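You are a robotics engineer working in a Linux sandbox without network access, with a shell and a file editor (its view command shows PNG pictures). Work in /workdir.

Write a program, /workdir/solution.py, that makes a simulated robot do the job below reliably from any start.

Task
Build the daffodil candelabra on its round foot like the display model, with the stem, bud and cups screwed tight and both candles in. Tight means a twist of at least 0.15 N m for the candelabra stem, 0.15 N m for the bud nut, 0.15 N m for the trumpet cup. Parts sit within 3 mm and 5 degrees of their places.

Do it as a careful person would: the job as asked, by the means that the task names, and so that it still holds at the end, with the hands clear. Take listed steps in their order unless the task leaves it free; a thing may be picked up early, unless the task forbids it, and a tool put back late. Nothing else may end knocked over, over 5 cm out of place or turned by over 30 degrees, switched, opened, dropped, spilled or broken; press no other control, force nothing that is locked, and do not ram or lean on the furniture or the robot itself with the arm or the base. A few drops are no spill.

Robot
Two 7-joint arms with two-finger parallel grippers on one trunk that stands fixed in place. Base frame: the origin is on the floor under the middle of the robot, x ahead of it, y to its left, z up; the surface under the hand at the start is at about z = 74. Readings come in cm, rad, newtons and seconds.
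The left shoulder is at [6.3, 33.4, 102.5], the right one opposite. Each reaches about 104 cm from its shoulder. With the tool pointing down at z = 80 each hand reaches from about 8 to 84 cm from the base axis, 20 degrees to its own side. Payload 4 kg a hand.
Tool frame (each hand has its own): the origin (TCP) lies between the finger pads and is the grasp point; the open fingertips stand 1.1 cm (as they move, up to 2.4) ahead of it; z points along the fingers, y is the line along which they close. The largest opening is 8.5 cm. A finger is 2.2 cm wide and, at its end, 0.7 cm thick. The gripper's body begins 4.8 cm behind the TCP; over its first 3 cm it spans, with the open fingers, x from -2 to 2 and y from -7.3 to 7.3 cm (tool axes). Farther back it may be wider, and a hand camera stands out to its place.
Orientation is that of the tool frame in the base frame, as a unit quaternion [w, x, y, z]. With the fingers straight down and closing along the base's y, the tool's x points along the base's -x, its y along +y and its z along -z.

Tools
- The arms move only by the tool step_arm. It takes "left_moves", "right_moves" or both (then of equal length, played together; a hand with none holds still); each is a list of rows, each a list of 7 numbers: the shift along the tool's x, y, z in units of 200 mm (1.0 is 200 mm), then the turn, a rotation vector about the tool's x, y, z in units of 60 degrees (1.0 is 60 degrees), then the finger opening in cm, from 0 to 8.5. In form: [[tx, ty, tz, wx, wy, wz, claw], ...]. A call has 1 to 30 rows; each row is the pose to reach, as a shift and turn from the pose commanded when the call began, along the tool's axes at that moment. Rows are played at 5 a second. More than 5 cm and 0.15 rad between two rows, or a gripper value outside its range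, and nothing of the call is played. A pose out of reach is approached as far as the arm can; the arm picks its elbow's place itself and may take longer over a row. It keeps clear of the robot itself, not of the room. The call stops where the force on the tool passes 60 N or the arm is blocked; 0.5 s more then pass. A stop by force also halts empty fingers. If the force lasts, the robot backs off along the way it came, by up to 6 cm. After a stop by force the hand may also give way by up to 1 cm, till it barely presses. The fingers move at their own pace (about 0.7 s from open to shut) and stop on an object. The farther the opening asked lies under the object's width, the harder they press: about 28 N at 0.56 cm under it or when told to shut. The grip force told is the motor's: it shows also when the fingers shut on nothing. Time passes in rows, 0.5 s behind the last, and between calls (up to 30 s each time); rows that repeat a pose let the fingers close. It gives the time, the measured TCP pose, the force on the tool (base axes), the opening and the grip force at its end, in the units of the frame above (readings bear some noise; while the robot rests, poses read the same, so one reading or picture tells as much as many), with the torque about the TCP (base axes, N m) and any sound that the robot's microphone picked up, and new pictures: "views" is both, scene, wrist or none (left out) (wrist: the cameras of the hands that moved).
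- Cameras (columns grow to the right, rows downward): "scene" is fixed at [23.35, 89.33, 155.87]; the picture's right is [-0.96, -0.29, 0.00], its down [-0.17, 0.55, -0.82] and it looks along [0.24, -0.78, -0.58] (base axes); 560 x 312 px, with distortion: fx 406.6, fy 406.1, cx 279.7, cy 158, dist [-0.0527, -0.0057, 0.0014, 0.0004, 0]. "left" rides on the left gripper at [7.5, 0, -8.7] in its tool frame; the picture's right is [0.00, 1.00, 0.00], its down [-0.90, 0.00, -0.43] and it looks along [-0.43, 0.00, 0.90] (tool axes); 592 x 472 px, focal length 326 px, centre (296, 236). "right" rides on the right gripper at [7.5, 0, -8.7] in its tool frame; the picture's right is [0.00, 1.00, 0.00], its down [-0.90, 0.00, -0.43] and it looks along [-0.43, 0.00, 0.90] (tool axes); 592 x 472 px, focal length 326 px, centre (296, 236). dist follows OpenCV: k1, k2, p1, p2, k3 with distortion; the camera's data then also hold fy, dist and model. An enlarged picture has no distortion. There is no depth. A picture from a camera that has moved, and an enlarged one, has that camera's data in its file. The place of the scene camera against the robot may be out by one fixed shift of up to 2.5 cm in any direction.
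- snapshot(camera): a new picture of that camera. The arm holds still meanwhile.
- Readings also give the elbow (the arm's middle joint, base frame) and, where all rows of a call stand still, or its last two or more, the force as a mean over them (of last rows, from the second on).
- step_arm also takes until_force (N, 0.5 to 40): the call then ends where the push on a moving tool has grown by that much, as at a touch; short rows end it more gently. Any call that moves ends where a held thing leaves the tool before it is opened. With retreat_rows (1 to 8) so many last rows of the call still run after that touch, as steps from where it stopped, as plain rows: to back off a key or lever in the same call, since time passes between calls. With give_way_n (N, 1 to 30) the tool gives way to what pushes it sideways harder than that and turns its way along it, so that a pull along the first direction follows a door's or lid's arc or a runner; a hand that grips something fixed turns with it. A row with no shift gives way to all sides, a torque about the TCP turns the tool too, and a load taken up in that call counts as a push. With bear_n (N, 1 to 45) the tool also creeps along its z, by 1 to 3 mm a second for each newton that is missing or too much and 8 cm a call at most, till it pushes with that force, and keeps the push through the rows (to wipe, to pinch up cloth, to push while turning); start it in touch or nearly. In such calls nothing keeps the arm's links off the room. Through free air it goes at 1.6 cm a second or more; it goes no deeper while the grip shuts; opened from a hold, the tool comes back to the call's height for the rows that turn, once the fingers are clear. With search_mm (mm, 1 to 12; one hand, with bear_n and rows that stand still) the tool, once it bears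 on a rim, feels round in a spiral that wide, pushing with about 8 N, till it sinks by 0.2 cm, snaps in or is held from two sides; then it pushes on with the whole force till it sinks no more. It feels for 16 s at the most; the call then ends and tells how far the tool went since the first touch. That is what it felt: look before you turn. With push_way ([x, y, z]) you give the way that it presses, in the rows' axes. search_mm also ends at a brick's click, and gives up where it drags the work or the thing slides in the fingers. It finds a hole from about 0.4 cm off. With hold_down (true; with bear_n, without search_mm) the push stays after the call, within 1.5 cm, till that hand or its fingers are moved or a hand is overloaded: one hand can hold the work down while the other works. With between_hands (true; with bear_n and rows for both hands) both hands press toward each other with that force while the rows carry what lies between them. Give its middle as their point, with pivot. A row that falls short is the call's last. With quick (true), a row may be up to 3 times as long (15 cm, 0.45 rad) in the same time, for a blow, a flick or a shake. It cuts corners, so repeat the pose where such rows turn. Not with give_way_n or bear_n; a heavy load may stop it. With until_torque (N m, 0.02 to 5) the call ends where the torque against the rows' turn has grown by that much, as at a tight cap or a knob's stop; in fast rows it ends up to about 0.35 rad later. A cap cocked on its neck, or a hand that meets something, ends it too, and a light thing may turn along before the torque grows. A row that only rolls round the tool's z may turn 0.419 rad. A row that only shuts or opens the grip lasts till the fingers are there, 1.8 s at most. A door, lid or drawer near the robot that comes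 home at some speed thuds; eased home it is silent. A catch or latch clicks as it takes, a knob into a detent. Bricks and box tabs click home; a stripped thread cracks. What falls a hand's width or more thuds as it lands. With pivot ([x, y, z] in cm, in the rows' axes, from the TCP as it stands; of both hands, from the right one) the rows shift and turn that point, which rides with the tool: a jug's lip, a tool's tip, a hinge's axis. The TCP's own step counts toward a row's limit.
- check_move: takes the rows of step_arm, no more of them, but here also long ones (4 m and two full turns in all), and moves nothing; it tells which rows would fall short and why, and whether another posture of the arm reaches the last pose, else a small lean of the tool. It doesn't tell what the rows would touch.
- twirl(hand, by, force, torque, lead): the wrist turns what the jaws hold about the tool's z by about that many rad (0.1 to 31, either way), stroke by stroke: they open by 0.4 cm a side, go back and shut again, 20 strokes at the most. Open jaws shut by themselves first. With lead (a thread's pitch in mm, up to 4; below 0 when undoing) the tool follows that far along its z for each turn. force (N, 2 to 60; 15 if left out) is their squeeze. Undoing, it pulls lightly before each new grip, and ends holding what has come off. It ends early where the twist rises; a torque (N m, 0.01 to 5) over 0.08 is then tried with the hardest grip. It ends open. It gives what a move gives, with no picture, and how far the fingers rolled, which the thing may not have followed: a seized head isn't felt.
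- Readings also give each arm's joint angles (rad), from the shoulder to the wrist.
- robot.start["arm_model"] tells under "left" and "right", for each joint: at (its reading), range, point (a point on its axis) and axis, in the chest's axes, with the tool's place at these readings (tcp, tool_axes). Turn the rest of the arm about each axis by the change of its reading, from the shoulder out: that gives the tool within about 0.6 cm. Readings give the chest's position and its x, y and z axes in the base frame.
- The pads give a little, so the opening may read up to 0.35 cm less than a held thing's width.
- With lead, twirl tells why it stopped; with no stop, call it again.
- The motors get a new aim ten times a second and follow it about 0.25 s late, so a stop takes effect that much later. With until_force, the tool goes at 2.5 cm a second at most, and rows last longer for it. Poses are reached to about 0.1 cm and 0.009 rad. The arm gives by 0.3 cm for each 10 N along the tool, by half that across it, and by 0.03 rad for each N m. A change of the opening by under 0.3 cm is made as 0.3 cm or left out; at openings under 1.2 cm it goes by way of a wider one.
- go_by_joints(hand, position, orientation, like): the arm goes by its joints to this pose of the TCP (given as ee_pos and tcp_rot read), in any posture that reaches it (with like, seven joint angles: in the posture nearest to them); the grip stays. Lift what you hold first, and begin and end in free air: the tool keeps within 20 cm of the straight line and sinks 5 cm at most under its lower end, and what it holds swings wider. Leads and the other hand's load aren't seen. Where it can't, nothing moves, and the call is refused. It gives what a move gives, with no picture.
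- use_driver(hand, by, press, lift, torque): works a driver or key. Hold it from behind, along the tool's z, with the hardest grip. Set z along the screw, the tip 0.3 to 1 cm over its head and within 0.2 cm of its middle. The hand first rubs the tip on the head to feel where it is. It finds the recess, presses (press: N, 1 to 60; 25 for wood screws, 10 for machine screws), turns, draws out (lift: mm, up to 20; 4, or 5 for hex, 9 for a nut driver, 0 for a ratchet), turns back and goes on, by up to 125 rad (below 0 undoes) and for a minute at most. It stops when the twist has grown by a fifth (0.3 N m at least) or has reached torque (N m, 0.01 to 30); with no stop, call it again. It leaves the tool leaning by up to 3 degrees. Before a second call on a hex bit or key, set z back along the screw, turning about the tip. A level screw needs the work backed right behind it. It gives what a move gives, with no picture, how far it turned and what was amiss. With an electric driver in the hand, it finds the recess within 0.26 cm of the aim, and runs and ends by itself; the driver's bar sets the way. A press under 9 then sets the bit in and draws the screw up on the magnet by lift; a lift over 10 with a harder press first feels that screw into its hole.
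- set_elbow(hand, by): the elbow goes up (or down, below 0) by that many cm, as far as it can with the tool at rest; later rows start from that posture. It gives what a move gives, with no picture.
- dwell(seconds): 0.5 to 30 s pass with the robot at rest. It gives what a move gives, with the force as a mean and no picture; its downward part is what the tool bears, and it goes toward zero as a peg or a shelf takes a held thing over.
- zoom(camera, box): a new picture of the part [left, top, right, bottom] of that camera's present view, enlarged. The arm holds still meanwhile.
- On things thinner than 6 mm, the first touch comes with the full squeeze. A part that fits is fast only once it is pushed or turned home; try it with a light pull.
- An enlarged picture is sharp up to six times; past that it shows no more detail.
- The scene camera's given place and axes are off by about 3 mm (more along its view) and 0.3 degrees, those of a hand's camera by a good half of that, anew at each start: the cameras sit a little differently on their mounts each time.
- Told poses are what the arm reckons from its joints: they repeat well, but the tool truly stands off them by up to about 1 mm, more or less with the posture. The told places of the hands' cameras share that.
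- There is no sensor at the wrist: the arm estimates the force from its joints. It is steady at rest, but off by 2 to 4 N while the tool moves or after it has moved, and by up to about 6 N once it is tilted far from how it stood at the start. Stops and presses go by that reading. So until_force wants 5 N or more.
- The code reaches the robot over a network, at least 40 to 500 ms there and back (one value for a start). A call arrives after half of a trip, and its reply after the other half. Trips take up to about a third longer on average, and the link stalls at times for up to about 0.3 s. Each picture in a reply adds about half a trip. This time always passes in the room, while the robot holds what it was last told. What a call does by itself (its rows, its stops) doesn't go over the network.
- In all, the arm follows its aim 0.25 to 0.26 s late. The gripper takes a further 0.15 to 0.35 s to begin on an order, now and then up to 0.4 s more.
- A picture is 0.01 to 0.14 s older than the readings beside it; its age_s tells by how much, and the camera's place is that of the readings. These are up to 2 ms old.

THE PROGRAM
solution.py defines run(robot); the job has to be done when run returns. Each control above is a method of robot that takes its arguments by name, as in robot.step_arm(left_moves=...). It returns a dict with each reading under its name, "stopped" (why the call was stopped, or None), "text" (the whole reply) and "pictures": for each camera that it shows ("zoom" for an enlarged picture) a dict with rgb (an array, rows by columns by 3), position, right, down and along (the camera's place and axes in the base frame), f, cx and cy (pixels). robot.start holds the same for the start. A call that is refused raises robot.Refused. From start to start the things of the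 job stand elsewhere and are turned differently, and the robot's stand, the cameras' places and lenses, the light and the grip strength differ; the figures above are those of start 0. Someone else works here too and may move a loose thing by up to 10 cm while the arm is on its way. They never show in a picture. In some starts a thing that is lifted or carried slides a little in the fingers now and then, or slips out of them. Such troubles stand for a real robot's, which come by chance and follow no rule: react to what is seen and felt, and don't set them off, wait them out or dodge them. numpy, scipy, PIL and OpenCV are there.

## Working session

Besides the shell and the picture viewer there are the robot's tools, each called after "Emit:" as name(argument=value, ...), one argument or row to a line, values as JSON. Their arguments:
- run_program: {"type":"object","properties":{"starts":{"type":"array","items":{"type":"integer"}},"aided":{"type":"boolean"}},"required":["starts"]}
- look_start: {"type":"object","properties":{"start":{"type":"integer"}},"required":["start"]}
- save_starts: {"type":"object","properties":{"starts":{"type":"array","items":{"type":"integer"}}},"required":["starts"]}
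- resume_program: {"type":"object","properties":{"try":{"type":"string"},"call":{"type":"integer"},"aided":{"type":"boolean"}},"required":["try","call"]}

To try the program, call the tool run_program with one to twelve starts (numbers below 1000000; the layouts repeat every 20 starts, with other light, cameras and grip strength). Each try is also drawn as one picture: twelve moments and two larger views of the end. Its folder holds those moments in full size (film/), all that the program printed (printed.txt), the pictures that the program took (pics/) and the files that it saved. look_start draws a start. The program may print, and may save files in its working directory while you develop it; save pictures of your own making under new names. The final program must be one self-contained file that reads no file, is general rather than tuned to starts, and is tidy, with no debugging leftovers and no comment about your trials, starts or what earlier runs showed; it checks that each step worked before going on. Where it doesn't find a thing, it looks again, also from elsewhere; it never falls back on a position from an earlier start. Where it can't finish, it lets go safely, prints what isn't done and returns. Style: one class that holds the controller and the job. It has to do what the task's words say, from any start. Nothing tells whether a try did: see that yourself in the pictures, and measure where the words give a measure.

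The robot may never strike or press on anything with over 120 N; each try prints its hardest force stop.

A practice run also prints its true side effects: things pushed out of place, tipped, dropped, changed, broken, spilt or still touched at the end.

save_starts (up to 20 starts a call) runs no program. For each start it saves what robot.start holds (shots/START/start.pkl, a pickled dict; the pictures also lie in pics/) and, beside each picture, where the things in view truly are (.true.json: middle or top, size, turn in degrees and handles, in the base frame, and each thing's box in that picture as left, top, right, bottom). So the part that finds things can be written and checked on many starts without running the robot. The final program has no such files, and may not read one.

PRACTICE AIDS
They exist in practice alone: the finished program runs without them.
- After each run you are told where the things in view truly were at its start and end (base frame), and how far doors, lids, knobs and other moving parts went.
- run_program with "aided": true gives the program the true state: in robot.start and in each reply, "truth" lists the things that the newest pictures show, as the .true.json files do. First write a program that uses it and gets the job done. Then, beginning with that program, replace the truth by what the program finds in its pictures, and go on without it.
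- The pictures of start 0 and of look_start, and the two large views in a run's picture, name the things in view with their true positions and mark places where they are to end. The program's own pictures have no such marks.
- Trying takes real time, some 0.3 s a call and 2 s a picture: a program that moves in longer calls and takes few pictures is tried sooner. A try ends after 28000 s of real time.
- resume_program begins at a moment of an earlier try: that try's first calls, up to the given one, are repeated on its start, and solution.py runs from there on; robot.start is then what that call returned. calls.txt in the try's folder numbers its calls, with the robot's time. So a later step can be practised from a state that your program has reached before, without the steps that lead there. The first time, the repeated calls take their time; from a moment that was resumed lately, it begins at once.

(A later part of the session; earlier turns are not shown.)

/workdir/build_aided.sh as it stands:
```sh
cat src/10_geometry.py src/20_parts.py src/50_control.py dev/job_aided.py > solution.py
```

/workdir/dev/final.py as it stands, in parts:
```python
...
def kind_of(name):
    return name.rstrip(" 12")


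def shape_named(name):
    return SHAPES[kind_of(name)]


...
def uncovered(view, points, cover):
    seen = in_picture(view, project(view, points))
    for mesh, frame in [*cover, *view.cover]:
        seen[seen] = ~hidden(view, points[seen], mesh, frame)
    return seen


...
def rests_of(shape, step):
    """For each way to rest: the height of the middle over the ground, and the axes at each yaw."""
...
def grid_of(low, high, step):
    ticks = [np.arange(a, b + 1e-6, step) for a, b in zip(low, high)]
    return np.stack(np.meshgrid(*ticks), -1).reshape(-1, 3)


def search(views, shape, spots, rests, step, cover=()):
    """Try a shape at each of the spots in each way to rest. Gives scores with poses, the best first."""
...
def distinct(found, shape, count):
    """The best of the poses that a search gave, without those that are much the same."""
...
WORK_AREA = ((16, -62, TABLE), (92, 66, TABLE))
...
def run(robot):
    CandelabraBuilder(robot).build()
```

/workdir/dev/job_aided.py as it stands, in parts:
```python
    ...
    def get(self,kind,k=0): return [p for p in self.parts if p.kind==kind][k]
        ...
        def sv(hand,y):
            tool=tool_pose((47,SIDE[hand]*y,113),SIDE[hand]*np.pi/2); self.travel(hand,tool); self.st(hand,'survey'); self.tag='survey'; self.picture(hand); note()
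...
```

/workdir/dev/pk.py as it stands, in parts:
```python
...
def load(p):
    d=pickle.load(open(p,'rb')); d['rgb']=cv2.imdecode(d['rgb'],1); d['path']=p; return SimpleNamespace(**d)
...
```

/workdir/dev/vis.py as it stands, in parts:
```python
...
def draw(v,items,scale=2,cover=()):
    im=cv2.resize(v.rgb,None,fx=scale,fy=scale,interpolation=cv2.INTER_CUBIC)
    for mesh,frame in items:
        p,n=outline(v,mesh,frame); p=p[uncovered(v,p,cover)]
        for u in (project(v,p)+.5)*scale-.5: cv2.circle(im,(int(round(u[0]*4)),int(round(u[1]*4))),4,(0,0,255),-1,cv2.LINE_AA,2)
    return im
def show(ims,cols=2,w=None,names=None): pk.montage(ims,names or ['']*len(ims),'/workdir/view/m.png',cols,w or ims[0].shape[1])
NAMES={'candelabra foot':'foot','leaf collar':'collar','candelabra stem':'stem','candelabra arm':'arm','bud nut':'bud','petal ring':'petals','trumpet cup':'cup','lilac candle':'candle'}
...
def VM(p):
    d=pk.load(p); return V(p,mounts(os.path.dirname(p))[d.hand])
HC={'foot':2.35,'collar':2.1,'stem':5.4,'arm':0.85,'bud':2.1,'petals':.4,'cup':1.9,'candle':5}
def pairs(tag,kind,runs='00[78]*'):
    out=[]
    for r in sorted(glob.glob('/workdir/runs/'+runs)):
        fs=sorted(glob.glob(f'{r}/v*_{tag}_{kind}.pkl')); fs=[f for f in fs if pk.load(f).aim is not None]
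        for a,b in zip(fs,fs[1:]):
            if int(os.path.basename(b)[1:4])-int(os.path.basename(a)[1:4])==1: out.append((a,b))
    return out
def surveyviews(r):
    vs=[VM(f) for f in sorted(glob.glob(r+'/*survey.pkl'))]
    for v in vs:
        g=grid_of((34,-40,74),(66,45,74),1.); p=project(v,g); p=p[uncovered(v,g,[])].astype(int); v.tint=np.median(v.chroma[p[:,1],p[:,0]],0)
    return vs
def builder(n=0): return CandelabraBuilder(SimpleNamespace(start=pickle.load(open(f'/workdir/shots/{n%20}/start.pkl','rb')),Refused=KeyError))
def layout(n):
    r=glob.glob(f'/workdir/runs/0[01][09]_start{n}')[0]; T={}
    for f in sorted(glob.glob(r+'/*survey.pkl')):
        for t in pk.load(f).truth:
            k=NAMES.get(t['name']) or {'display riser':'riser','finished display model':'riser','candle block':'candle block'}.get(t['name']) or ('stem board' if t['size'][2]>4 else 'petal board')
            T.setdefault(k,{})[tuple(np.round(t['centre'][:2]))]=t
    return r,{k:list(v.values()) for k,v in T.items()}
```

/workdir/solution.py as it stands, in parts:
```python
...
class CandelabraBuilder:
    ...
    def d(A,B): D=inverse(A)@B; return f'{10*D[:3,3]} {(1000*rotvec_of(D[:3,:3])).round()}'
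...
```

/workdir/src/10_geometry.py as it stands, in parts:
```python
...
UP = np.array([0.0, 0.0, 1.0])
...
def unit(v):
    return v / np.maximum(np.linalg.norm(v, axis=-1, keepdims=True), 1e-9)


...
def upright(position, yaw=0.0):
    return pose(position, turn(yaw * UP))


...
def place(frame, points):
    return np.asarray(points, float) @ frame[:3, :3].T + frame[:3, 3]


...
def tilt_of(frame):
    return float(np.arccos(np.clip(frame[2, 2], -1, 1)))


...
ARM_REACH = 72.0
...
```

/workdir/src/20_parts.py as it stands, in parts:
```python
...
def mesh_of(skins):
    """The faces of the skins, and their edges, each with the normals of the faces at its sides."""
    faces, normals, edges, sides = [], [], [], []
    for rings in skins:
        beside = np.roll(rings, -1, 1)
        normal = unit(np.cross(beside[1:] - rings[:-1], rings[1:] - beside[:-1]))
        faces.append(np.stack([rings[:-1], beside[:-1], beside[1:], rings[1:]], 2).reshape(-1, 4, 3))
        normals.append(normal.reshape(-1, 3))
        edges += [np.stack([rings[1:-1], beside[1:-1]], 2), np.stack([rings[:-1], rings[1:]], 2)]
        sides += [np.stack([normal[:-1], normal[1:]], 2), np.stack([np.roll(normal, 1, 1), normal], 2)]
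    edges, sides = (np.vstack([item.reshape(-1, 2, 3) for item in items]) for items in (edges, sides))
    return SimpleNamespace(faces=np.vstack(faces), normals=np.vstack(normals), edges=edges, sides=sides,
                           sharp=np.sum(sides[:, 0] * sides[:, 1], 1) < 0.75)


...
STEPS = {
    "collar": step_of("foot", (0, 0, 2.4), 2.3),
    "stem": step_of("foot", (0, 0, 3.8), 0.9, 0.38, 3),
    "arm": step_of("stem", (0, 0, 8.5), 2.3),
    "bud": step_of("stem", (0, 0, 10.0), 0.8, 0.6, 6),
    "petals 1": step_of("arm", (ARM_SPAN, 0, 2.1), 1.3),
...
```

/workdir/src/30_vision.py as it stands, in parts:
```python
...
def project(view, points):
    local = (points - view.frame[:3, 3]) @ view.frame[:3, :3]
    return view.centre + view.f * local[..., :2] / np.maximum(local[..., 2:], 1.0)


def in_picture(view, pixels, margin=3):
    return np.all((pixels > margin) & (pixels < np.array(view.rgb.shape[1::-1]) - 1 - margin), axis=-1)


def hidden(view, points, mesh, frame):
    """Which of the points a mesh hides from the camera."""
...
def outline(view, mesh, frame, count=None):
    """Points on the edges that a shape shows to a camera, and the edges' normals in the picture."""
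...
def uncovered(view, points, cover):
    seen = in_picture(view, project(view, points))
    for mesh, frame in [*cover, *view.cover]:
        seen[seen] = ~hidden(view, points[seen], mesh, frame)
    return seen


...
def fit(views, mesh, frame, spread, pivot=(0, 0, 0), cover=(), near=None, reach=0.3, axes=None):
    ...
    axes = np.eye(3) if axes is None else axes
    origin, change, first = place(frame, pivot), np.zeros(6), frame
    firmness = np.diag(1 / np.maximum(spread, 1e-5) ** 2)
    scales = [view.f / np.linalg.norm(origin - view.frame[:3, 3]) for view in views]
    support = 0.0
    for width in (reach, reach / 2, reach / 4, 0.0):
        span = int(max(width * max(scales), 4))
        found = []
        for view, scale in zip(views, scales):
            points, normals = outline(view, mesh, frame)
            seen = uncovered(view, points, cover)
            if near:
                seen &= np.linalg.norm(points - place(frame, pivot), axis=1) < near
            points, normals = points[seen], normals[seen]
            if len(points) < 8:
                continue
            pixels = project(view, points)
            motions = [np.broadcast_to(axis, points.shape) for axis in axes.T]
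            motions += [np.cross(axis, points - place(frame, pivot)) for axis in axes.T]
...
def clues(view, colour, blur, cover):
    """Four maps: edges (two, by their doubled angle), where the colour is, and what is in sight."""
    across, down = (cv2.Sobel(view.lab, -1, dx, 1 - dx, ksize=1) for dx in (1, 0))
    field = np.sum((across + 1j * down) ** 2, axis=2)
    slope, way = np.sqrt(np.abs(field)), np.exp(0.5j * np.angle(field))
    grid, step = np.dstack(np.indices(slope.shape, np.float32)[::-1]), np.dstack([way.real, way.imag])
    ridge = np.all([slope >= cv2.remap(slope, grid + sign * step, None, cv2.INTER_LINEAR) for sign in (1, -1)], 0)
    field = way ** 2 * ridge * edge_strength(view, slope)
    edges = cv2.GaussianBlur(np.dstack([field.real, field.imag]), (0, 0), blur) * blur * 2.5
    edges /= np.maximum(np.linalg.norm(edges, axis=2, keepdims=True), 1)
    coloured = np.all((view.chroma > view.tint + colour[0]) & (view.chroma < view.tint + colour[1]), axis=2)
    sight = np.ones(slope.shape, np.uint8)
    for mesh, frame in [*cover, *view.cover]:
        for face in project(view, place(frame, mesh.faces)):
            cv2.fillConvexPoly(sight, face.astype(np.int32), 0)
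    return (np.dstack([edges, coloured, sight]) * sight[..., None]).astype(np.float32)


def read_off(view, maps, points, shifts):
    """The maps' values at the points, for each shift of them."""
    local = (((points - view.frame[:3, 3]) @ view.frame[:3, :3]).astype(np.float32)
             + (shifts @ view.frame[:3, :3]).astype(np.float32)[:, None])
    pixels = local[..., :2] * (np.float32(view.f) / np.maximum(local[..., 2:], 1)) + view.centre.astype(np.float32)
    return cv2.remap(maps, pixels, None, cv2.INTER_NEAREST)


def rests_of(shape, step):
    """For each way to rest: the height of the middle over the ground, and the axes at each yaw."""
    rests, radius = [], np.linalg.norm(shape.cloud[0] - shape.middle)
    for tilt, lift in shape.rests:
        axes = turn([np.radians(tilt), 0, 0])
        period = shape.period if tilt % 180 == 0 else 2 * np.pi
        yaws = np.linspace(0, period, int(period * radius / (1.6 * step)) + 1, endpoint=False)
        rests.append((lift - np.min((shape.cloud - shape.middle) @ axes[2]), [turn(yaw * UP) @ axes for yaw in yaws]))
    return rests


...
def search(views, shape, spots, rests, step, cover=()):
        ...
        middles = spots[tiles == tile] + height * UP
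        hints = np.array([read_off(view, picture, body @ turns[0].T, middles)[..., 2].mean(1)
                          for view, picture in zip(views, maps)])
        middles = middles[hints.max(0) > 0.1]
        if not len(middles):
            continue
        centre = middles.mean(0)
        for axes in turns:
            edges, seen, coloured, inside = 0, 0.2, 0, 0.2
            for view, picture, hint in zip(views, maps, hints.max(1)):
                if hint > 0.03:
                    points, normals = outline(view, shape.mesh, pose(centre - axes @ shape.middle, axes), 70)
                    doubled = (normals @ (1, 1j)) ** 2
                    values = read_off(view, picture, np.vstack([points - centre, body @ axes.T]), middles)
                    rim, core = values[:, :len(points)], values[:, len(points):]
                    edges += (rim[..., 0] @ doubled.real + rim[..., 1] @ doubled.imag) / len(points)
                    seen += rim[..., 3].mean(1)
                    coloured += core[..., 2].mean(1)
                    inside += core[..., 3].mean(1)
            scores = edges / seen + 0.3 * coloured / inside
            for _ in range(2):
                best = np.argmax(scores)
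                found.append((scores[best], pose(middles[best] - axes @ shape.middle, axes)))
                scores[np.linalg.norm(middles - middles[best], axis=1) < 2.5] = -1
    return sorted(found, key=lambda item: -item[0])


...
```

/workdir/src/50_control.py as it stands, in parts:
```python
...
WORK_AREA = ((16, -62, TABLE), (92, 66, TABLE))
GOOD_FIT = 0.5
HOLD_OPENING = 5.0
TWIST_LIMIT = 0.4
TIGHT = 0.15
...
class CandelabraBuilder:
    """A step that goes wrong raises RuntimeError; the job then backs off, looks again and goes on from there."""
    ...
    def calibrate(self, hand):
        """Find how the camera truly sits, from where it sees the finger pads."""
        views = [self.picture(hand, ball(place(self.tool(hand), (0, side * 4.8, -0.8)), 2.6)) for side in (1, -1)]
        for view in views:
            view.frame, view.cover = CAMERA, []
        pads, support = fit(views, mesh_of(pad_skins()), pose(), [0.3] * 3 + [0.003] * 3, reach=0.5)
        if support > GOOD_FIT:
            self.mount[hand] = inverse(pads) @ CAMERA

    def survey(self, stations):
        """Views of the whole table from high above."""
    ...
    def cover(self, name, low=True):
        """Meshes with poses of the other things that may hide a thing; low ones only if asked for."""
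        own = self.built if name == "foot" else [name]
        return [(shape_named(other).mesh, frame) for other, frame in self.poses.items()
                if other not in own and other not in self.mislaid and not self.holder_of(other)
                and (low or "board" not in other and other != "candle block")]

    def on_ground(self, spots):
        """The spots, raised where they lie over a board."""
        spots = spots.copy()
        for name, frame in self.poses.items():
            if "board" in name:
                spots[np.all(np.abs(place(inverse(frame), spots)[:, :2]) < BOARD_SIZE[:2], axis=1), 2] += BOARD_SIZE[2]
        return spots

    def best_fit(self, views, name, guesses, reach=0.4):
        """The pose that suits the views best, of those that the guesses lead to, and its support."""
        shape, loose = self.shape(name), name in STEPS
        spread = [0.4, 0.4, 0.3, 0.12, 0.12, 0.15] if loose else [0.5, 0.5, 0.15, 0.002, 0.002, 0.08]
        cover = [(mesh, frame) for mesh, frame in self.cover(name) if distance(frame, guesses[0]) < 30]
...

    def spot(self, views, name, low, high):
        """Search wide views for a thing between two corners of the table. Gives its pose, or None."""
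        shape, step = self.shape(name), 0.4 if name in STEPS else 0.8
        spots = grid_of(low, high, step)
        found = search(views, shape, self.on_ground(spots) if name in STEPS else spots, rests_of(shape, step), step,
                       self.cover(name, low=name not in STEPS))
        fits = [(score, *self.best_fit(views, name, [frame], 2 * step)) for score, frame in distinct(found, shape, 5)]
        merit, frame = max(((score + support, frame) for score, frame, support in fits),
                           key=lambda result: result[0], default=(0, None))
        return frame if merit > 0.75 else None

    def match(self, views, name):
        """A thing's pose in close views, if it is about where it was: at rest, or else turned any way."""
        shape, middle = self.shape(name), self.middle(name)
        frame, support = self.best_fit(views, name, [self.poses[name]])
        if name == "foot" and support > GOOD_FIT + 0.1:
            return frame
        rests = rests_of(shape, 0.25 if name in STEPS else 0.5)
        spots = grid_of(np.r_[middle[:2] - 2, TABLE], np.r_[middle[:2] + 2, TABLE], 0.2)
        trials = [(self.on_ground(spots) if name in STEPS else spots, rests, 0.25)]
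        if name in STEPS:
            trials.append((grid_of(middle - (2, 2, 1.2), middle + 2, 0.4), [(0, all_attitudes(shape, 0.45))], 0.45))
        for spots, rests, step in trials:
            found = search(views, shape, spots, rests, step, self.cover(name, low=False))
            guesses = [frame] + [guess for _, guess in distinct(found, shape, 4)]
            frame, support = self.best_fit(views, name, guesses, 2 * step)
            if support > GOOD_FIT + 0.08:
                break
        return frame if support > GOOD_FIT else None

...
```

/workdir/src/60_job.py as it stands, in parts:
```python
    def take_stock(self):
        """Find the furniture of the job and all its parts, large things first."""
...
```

```bash
cd /workdir && cat > /tmp/d.py <<'EOF'
exec(open('/workdir/dev/vis.py').read())
ims=[]
for n in (30,23,21,32):
    r,T=layout(n); b=builder(n); vs=surveyviews(r); P,_,_=pickle.load(open(f'dev/stock{n-20}.pkl','rb'))
    b.poses={k:v for k,v in P.items() if k in('riser','model','stem board','petal board','board 1','candle block','foot','arm')}
    for name in ('stem','candle 1')[:1+(n==30)]:
        sh=shape_named(name); F=search(vs,sh,b.on_ground(grid_of(*WORK_AREA,.4)),rests_of(sh,.4),.4,b.cover(name,low=False))
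        for s,f in distinct(F,sh,5):
            f2,su=b.best_fit(vs,name,[f],.8); print(n,name,round(s,2),round(su,2),place(f2,sh.middle).round(1),round(np.degrees(tilt_of(f2))),[int(uncovered(v,place(f2,sh.cloud),b.cover(name)).mean()*100) for v in vs])
        print('  true',[t['centre'] for t in T[kind_of(name)]])
    if n==30: ims=[draw(v,[(shape_named(k).mesh,f) for k,f in P.items() if k!='model'],1) for v in vs]
show(ims,2)
EOF
OMP_NUM_THREADS=1 python /tmp/d.py
```

```text
30 stem 0.53 0.56 [52.3 34.8 80.4] 0 [0, 100, 100, 0]
30 stem 0.47 0.71 [ 62.3 -21.   75.2] 91 [15, 0, 0, 13]
30 stem 0.46 0.34 [64.  31.5 76.6] 90 [0, 88, 80, 0]
30 stem 0.45 0.34 [63.6 24.3 76.6] 90 [0, 80, 88, 0]
30 stem 0.45 0.31 [64.  30.8 76.6] 93 [0, 88, 83, 0]
  true [[52.2, 34.8, 80.8]]
30 candle 1 0.55 0.69 [ 65.5 -24.3  79.6] 1 [79, 0, 0, 79]
30 candle 1 0.52 0.68 [ 63.1 -18.1  79.7] 1 [75, 0, 0, 79]
  true [[63.4, -18.2, 79.8], [65.6, -24.4, 79.8]]
23 stem 0.58 0.83 [37.1 32.5 80.5] 0 [0, 100, 100, 0]
23 stem 0.5 0.8 [ 53.2 -20.1  75.2] 93 [0, 0, 0, 11]
23 stem 0.5 0.28 [84.8 63.6 79. ] 1 [0, 0, 83, 0]
23 stem 0.48 0.42 [42.4 14.4 76.6] 90 [0, 100, 0, 0]
23 stem 0.47 0.47 [ 36.8 -10.6  76.6] 91 [0, 0, 0, 100]
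  true [[37.1, 32.5, 80.8]]
21 stem 0.65 0.66 [44.1 39.3 80.4] 0 [0, 100, 100, 0]
21 stem 0.5 0.7 [82.4 65.7 79. ] 1 [0, 0, 33, 0]
21 stem 0.5 0.32 [ 43.2 -11.1  76.6] 91 [1, 0, 0, 100]
21 stem 0.49 0.37 [39.2 -7.2 76.6] 90 [0, 0, 0, 100]
21 stem 0.47 0.26 [ 43.7 -22.8  76.6] 92 [100, 0, 0, 100]
  true [[43.9, 39.4, 80.8]]
32 stem 0.61 0.7 [40.9 34.3 80.4] 1 [0, 100, 100, 0]
32 stem 0.47 0.56 [ 60.4 -17.2  75.2] 90 [0, 0, 0, 13]
32 stem 0.47 0.69 [ 59.9 -17.6  75.2] 91 [15, 0, 0, 29]
32 stem 0.45 0.76 [ 60.  -19.6  75.2] 90 [21, 0, 0, 23]
32 stem 0.45 0.67 [ 60.  -18.9  75.2] 91 [19, 0, 0, 23]
  true [[40.8, 34.2, 80.8]]
```

View /workdir/view/m.png

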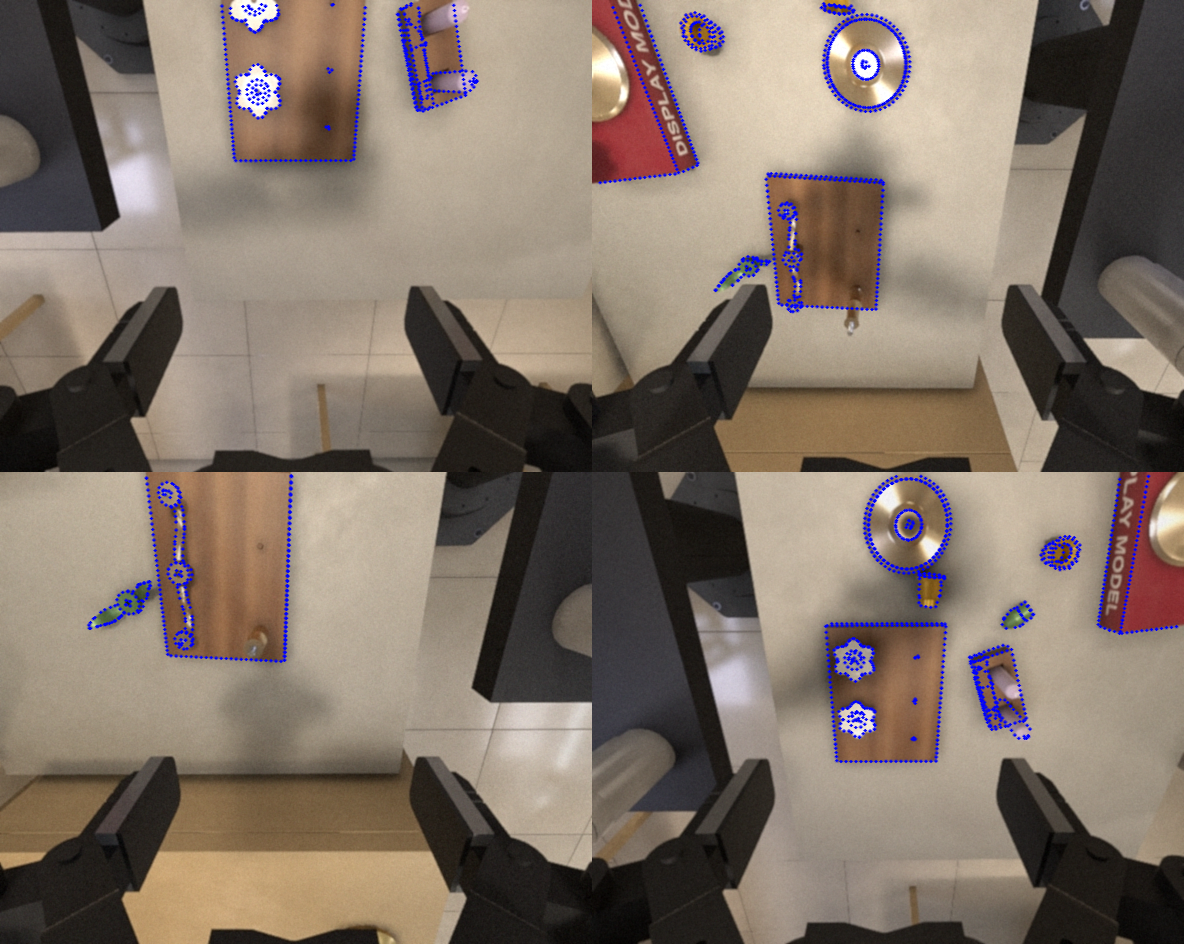

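```bash
cd /workdir && python - <<'EOF'
p='src/50_control.py'; s=open(p).read()
a=s.index('    def spot(self'); b=s.index('    def match(self')
s=s[:a]+'''    def spot(self, views, name, low, high):
        """Search wide views for a thing between two corners of the table. Gives its pose, or None."""
        shape, step = self.shape(name), 0.4 if name in STEPS else 0.8
        spots = grid_of(low, high, step)
        if name in STEPS:
            spreads = [np.linalg.norm(spots[:, :2] - chain.points[1][:2], axis=1) for chain in self.chains.values()]
            spots = self.on_ground(spots[np.min(spreads, axis=0) < ARM_REACH + 6])
        found = search(views, shape, spots, rests_of(shape, step), step, self.cover(name, low=name not in STEPS))
        best = (GOOD_MERIT, None)
        for score, guess in distinct(found, shape, 5):
            if score + 0.9 > best[0]:
                frame, support = self.best_fit(views, name, [guess], 2 * step)
                points = place(frame, shape.cloud[::len(shape.cloud) // 40])
                in_sight = sum(uncovered(view, points, self.cover(name)).mean() for view in views)
                merit = score + support * min(1, in_sight / 0.6)
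                if merit > best[0]:
                    best = (merit, frame)
        return best[1]

'''+s[b:]
s=s.replace("GOOD_FIT = 0.5\n","GOOD_FIT = 0.5\nGOOD_MERIT = 0.85\n")
open(p,'w').write(s)
p='src/30_vision.py'; s=open(p).read()
s=s.replace('''    for mesh, frame in [*cover, *view.cover]:
        seen[seen] = ~hidden(view, points[seen], mesh, frame)
    return seen
''','''    rays = unit(points - view.frame[:3, 3])
    for mesh, frame in [*cover, *view.cover]:
        toward = place(frame, mesh.centre) - view.frame[:3, 3]
        doubtful = seen & (toward @ toward - (rays @ toward) ** 2 < mesh.radius ** 2)
        if doubtful.any():
            seen[doubtful] = ~hidden(view, points[doubtful], mesh, frame)
    return seen
''')
s=s.replace('''        for view, scale in zip(views, scales):
            points, normals = outline(view, mesh, frame)
''','''        for view in views:
            if not in_picture(view, project(view, place(frame, mesh.centre)), -view.f * mesh.radius / 15):
                continue
            points, normals = outline(view, mesh, frame)
''')
s=s.replace('''    edges = cv2.GaussianBlur(np.dstack([field.real, field.imag]), (0, 0), blur) * blur * 2.5
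''','''    edges = cv2.GaussianBlur(np.dstack([field.real, field.imag]), (0, 0), blur) * blur * 2.5
''')
open(p,'w').write(s)
p='src/20_parts.py'; s=open(p).read()
s=s.replace('''    return SimpleNamespace(faces=np.vstack(faces), normals=np.vstack(normals), edges=edges, sides=sides,
                           sharp=np.sum(sides[:, 0] * sides[:, 1], 1) < 0.75)
''','''    faces = np.vstack(faces)
    centre = (faces.min((0, 1)) + faces.max((0, 1))) / 2
    return SimpleNamespace(faces=faces, normals=np.vstack(normals), edges=edges, sides=sides, centre=centre,
                           radius=np.linalg.norm(faces - centre, axis=2).max(),
                           sharp=np.sum(sides[:, 0] * sides[:, 1], 1) < 0.75)
''')
open(p,'w').write(s)
EOF
cat > /tmp/p.py <<'EOF'
exec(open('/workdir/dev/vis.py').read())
import cProfile,pstats
r,T=layout(30); b=builder(30); L=[surveyviews(r),[]]; b.survey=lambda st:L.pop(0)
cProfile.run('b.take_stock()','/tmp/prof'); pstats.Stats('/tmp/prof').sort_stats('tottime').print_stats(12)
print({k:f[:3,3].round(1).tolist() for k,f in b.poses.items()})
EOF
OMP_NUM_THREADS=1 python /tmp/p.py | cut -c1-700 | tail -22
```

```text
         5495649 function calls (5494473 primitive calls) in 98.629 seconds

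   Ordered by: internal time
   List reduced from 243 to 12 due to restriction <12>

   ncalls  tottime  percall  cumtime  percall filename:lineno(function)
    19670   43.215    0.002   51.855    0.003 <string>:155(read_off)
   291086   11.165    0.000   11.165    0.000 {method 'reduce' of 'numpy.ufunc' objects}
       15    9.203    0.614   96.298    6.420 <string>:188(search)
    20861    8.646    0.000    8.646    0.000 {remap}
    17612    4.013    0.000   14.353    0.001 <string>:24(hidden)
    16829    2.387    0.000   21.996    0.001 <string>:42(outline)
       60    2.173    0.036    4.818    0.080 <string>:137(clues)
    97538    1.943    0.000    2.000    0.000 <string>:62(place)
    56395    1.860    0.000    1.860    0.000 <string>:15(project)


{'riser': [82.9, 1.7, 73.9], 'model': [82.9, 1.7, 73.9], 'candle block': [64.3, -21.2, 74.0], 'foot': [49.8, 0.8, 74.0], 'arm': [61.4, 26.8, 77.7], 'stem': [52.3, 34.9, 75.4], 'collar': [70.1, 30.7, 74.0], 'petals 1': [42.5, -16.0, 76.8], 'petals 2': [42.5, -25.5, 76.8], 'candle 1': [65.4, -24.4, 74.6], 'candle 2': [63.0, -18.1, 74.7], 'cup 1': [69.0, -2.4, 74.1], 'cup 2': [52.8, -8.7, 75.5], 'bud': [66.7, -9.2, 75.8], 'stem board': [56.8, 27.0, 73.9], 'petal board': [47.0, -23.0, 74.0]}
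```

```bash
cd /workdir && python - <<'EOF'
p='src/30_vision.py'; s=open(p).read()
a=s.index('def read_off'); b=s.index('def rests_of')
s=s[:a]+'''def read_off(view, maps, points, shifts):
    """The maps' values at the points, for each shift of them."""
    axes = view.frame[:3, :3]
    x, y, z = (np.add.outer(np.float32(shifts @ axis), np.float32((points - view.frame[:3, 3]) @ axis))
               for axis in axes.T)
    scale = np.float32(view.f) / np.maximum(z, 1)
    column, row = np.float32(view.centre)
    return cv2.remap(maps, x * scale + column, y * scale + row, cv2.INTER_NEAREST)


'''+s[b:]
s=s.replace('''                    rim, core = values[:, :len(points)], values[:, len(points):]
                    edges += (rim[..., 0] @ doubled.real + rim[..., 1] @ doubled.imag) / len(points)
                    seen += rim[..., 3].mean(1)
                    coloured += core[..., 2].mean(1)
                    inside += core[..., 3].mean(1)
            scores = edges / seen + 0.3 * coloured / inside
''','''                    weights = np.zeros((len(points) + len(body), 4, 4), np.float32)
                    weights[:len(points), :2, 0] = np.c_[doubled.real, doubled.imag] / len(points)
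                    weights[:len(points), 3, 1] = 1 / len(points)
                    weights[len(points):, 2:, 2:] = np.eye(2) / len(body)
                    sums += values.reshape(len(middles), -1) @ weights.reshape(-1, 4)
            edges, rim_seen, coloured, body_seen = sums.T
            scores = edges / (rim_seen + 0.2) + 0.3 * coloured / (body_seen + 0.2)
''').replace("            edges, seen, coloured, inside = 0, 0.2, 0, 0.2\n","            sums = np.zeros((len(middles), 4))\n")
open(p,'w').write(s)
EOF
export OMP_NUM_THREADS=1; (timeout 575 python dev/t_stock.py 20 21 22 23 24 25 26 27 28 29 > /tmp/a.txt 2>&1 &); timeout 575 python dev/t_stock.py 30 31 32 33 34 35 36 37 38 39 > /tmp/b.txt 2>&1; sleep 2; cat /tmp/a.txt /tmp/b.txt | sed -E 's#/\.00##g'
```

```text
20 97s ris1.53/1.22 boa1.93 boa1.82 can1.64 foo1.69 arm1.39 ste1.51 col1.15/1.00 pet1.38 pet1.33 can1.49 can1.29 cup1.41 cup1.36 bud1.30 [] 
21 77s ris1.37/1.07 boa1.75 boa1.71 can1.31/.57 foo1.73 arm1.25/.65 ste1.28/1.19 col1.60 pet1.37(E1.3) pet1.25/.60 can1.30 can1.32 cup1.44 cup1.34 bud1.22 [] 
22 81s ris1.57 boa1.81 boa1.80 can1.45 foo1.58 arm1.20/.71 ste1.48 col1.67 pet1.37(E1.4) pet1.31 can1.35 can1.00/.71(E.8) cup1.51 cup1.25 bud1.13 [] 
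23 79s ris1.59 boa1.84 boa1.80 can1.53/1.26 foo1.71 arm1.30/.68 ste1.43 col1.66 pet1.42 pet1.38 can1.45 can1.38 cup1.43 cup1.41 bud1.39 [] 
24 82s ris1.46 boa1.79 boa1.79 can1.50 foo1.77 arm1.41 ste1.36/1.07 col1.59 pet1.18 pet1.17/.62 can1.41 can1.35 cup1.57 cup1.42 bud1.25 [] 
25 71s ris1.32/.91 boa1.72 boa1.49 can1.52 foo1.56 arm1.18/.66 ste1.31/1.24 col1.51 pet1.27 pet1.13/.84 can1.35 can1.35 cup1.28 cup1.21 bud1.16 [] 
30 88s ris1.23/.95 boa1.66 boa1.61 can1.38/1.02 foo1.31 arm1.12/.63 ste1.11/1.18 col1.43 pet1.32 pet1.29 can1.25 can1.21/.67 cup1.17 cup1.15/.65 bud1.13 [] 
31 91s ris1.42/1.18 boa1.76 boa1.70 can1.55 foo1.68 arm1.25/.71 ste1.49 col1.48 pet1.41 pet1.26/.70 can1.36 can1.34 cup1.38 cup1.27 bud1.20 [] 
32 79s ris1.29/1.21 boa1.72 boa1.60 can1.51 foo1.42 arm1.23/.66 ste1.31/1.23 col1.42 pet1.40 pet1.37 can1.34 can1.25/.48(E.8) cup1.37 cup1.35 bud1.23 [] 
33 79s ris1.43 boa1.70 boa1.67 can1.49/1.45 foo1.61 arm1.42 ste1.49 col1.61 pet1.33 pet1.30 can1.42 can1.29 cup1.41 cup1.36 bud1.14 [] 
34 82s ris1.42/.97 boa1.72 boa1.52 can1.50 foo1.46 arm1.28/.74 ste1.47 col1.60 pet1.47 pet1.27 can1.28 can1.13/.85 cup1.57 cup1.41 bud1.24 [] 
35 83s ris1.39/1.22 boa1.73 boa1.72 can1.64 foo1.61 arm1.29/.72 ste1.34/1.24 col1.64 pet1.31 pet1.31 can1.46 can1.35 cup1.61 cup1.43 bud1.18 [] 
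```

```bash
cd /workdir && python - <<'EOF'
p='src/50_control.py'; s=open(p).read()
a=s.index("        found = search(views, shape, spots, rests_of(shape, step), step, self.cover(name, low=name not in STEPS))"); b=s.index('    def match(self')
s=s[:a]+'''        best = (GOOD_MERIT, None)
        for rest in rests_of(shape, step):
            found = search(views, shape, spots, [rest], step, self.cover(name, low=name not in STEPS))
            for score, guess in distinct(found, shape, 4):
                if score + 0.9 > best[0]:
                    frame, support = self.best_fit(views, name, [guess], 2 * step)
                    points = place(frame, shape.cloud[::len(shape.cloud) // 40])
                    in_sight = sum(uncovered(view, points, self.cover(name)).mean() for view in views)
                    merit = score + support * min(1, in_sight / 0.6)
                    if merit > best[0]:
                        best = (merit, frame)
            if best[0] > GOOD_MERIT + 0.3:
                break
        return best[1]

'''+s[b:]
open(p,'w').write(s)
EOF
cat > dev/t_match.py <<'EOF'
exec(open('/workdir/dev/vis.py').read())
rng=np.random.default_rng(1)
for kind in sys.argv[1:]:
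    out=[]
    for a,c in pairs('loc',kind)[:9]:
        vs=[VM(a),VM(c)]; d=vs[1].d; n=int(a.split('start')[1].split('/')[0]); b=builder(n)
        fs=glob.glob(os.path.dirname(a)+'/*survey.pkl'); sv=[v for v in surveyviews(os.path.dirname(a)) if v.d.hand==d.hand]
        for v in vs: v.tint=sv[0].tint
        for t in d.truth:
            if t['name']=='parts board': b.poses['board %d'%(1+len(b.poses))]=upright((*t['centre'][:2],74),np.radians(t['yaw']))
        for t in d.truth:
            if t['name']=='candle block': b.poses['candle block']=upright((*t['centre'][:2],74),np.radians(t['yaw']))
        t=min([t for t in d.truth if NAMES.get(t['name'])==kind],key=lambda t:np.linalg.norm(np.array(t['centre'])-d.aim))
        name=kind if kind in STEPS or kind=='foot' else kind+' 1'
        b.poses[name]=upright(np.array(t['centre'])-HC[kind]*UP+rng.normal(0,.6,3)*(1,1,kind!='foot'),rng.uniform(0,6))
        S=[]; _bf=CandelabraBuilder.best_fit; b.best_fit=lambda *a:(S.append(_bf(b,*a)),S[-1])[1]
        t0=time.time(); f=b.match(vs,name)
        out.append(f"[{'/'.join(f'{s:.2f}'[1:] for _,s in S)} "+('NONE' if f is None else f"e{np.linalg.norm(place(f,HC[kind]*UP)-t['centre']):.2f} t{np.degrees(tilt_of(f))-t['tilt']:.0f}")+f' {time.time()-t0:.0f}s]')
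    print(kind,' '.join(out),flush=True)
EOF
export OMP_NUM_THREADS=1; (timeout 575 python dev/t_match.py foot collar stem arm > /tmp/a.txt 2>&1 &); timeout 575 python dev/t_match.py bud petals cup candle > /tmp/b.txt 2>&1; sleep 20; cat /tmp/a.txt /tmp/b.txt
```

```text
foot [.36/.67 e0.02 t0 1s] [.17/.73 e0.09 t0 1s] [.75 e0.07 t0 0s] [.67 e0.03 t0 0s] [.70 e0.07 t0 0s] [.60/.60 e0.10 t0 1s] [.05/.68 e0.02 t0 1s] [.70 e0.09 t0 0s] [.11/.73 e0.08 t0 1s]
collar [.12/.71 e0.12 t0 2s] [.05/.70 e0.07 t0 2s] [.31/.79 e0.12 t0 2s] [.12/.78 e0.10 t0 2s] [.14/.76 e0.10 t0 2s] [.06/.73 e0.07 t0 2s] [.20/.80 e0.01 t0 2s] [.24/.70 e0.13 t0 2s] [.07/.79 e0.06 t0 2s]
stem [.14/.78 e0.10 t0 1s] [.11/.82 e0.06 t0 1s] [.16/.80 e0.05 t0 1s] [.14/.62 e0.07 t0 1s] [.71/.71 e0.12 t0 1s] [.75/.75 e0.01 t0 1s] [.26/.71 e0.13 t0 1s] [.15/.81 e0.06 t0 1s] [.14/.81 e0.04 t0 1s]
bud [.14/.84 e0.14 t-1 1s] [.20/.81 e0.15 t-1 1s] [.22/.74 e0.22 t-1 1s] [.23/.78 e0.10 t-0 2s] [.22/.84 e0.11 t-1 1s] [.24/.80 e0.11 t-1 1s] [.06/.77 e0.18 t-0 1s] [.16/.76 e0.15 t0 1s] [.11/.71 e0.12 t-1 1s]
petals [.08/.74 e0.20 t0 1s] [.13/.74 e0.23 t0 1s] [.19/.69 e0.11 t0 1s] [.12/.71 e0.09 t0 1s] [.11/.72 e0.24 t0 1s] [.13/.66 e0.15 t0 1s] [.19/.72 e0.19 t0 1s]
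cup [.88/.88 e0.12 t0 1s] [.17/.91 e0.20 t0 1s] [.16/.89 e0.15 t0 1s] [.13/.85 e0.15 t0 1s] [.13/.79 e0.12 t0 1s]
candle [.09/.83 e0.17 t0 1s] [.78/.78 e0.19 t0 1s] [.58/.71 e0.15 t0 1s] [.44/.70 e0.16 t0 1s]
```

```bash
cd /workdir && ls && ls src dev runs | head -120 && cat build.sh && wc -l src/*
```

```text
build.sh
build_aided.sh
dev
pics
runs
shots
solution.py
src
start0
view
dev:
G.pkl
MT.pkl
P.json
base0.py
chk_mount.py
col.py
dbg1.py
dbg2.py
e1.py
fake.py
final.py
groups.py
job_aided.py
joint.py
layouts.py
mont.py
ov.py
pk.py
rect.py
shapes.py
solution_aided_v1.py
src_v1
stock0.pkl
stock1.pkl
stock10.pkl
stock11.pkl
stock12.pkl
stock13.pkl
stock14.pkl
stock15.pkl
stock18.pkl
stock2.pkl
stock3.pkl
stock4.pkl
stock5.pkl
summ.py
t_match.py
t_search.py
t_stock.py
vis.py

runs:
002_start3
003_start10
004_start3
005_start3
006_start10
006_start11
006_start12
007_start1
007_start11
007_start2
007_start3
007_start7
007_start9
008_start1
008_start11
008_start2
008_start7
009_start20
009_start21
009_start22
009_start23
009_start24
009_start25
009_start26
009_start27
009_start28
009_start29
010_start30
010_start31
010_start32
010_start33
010_start34
010_start35
010_start36
010_start37
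010_start38
010_start39
011_start9

src:
10_geometry.py
20_parts.py
30_vision.py
50_control.py
60_job.py
cd /workdir; cat src/*.py > dev/final.py; if [ "$1" = final ]; then cp dev/final.py solution.py; else cat dev/final.py dev/logger.py $1 > solution.py; fi
  205 src/10_geometry.py
  205 src/20_parts.py
  234 src/30_vision.py
  454 src/50_control.py
  513 src/60_job.py
 1611 total
```

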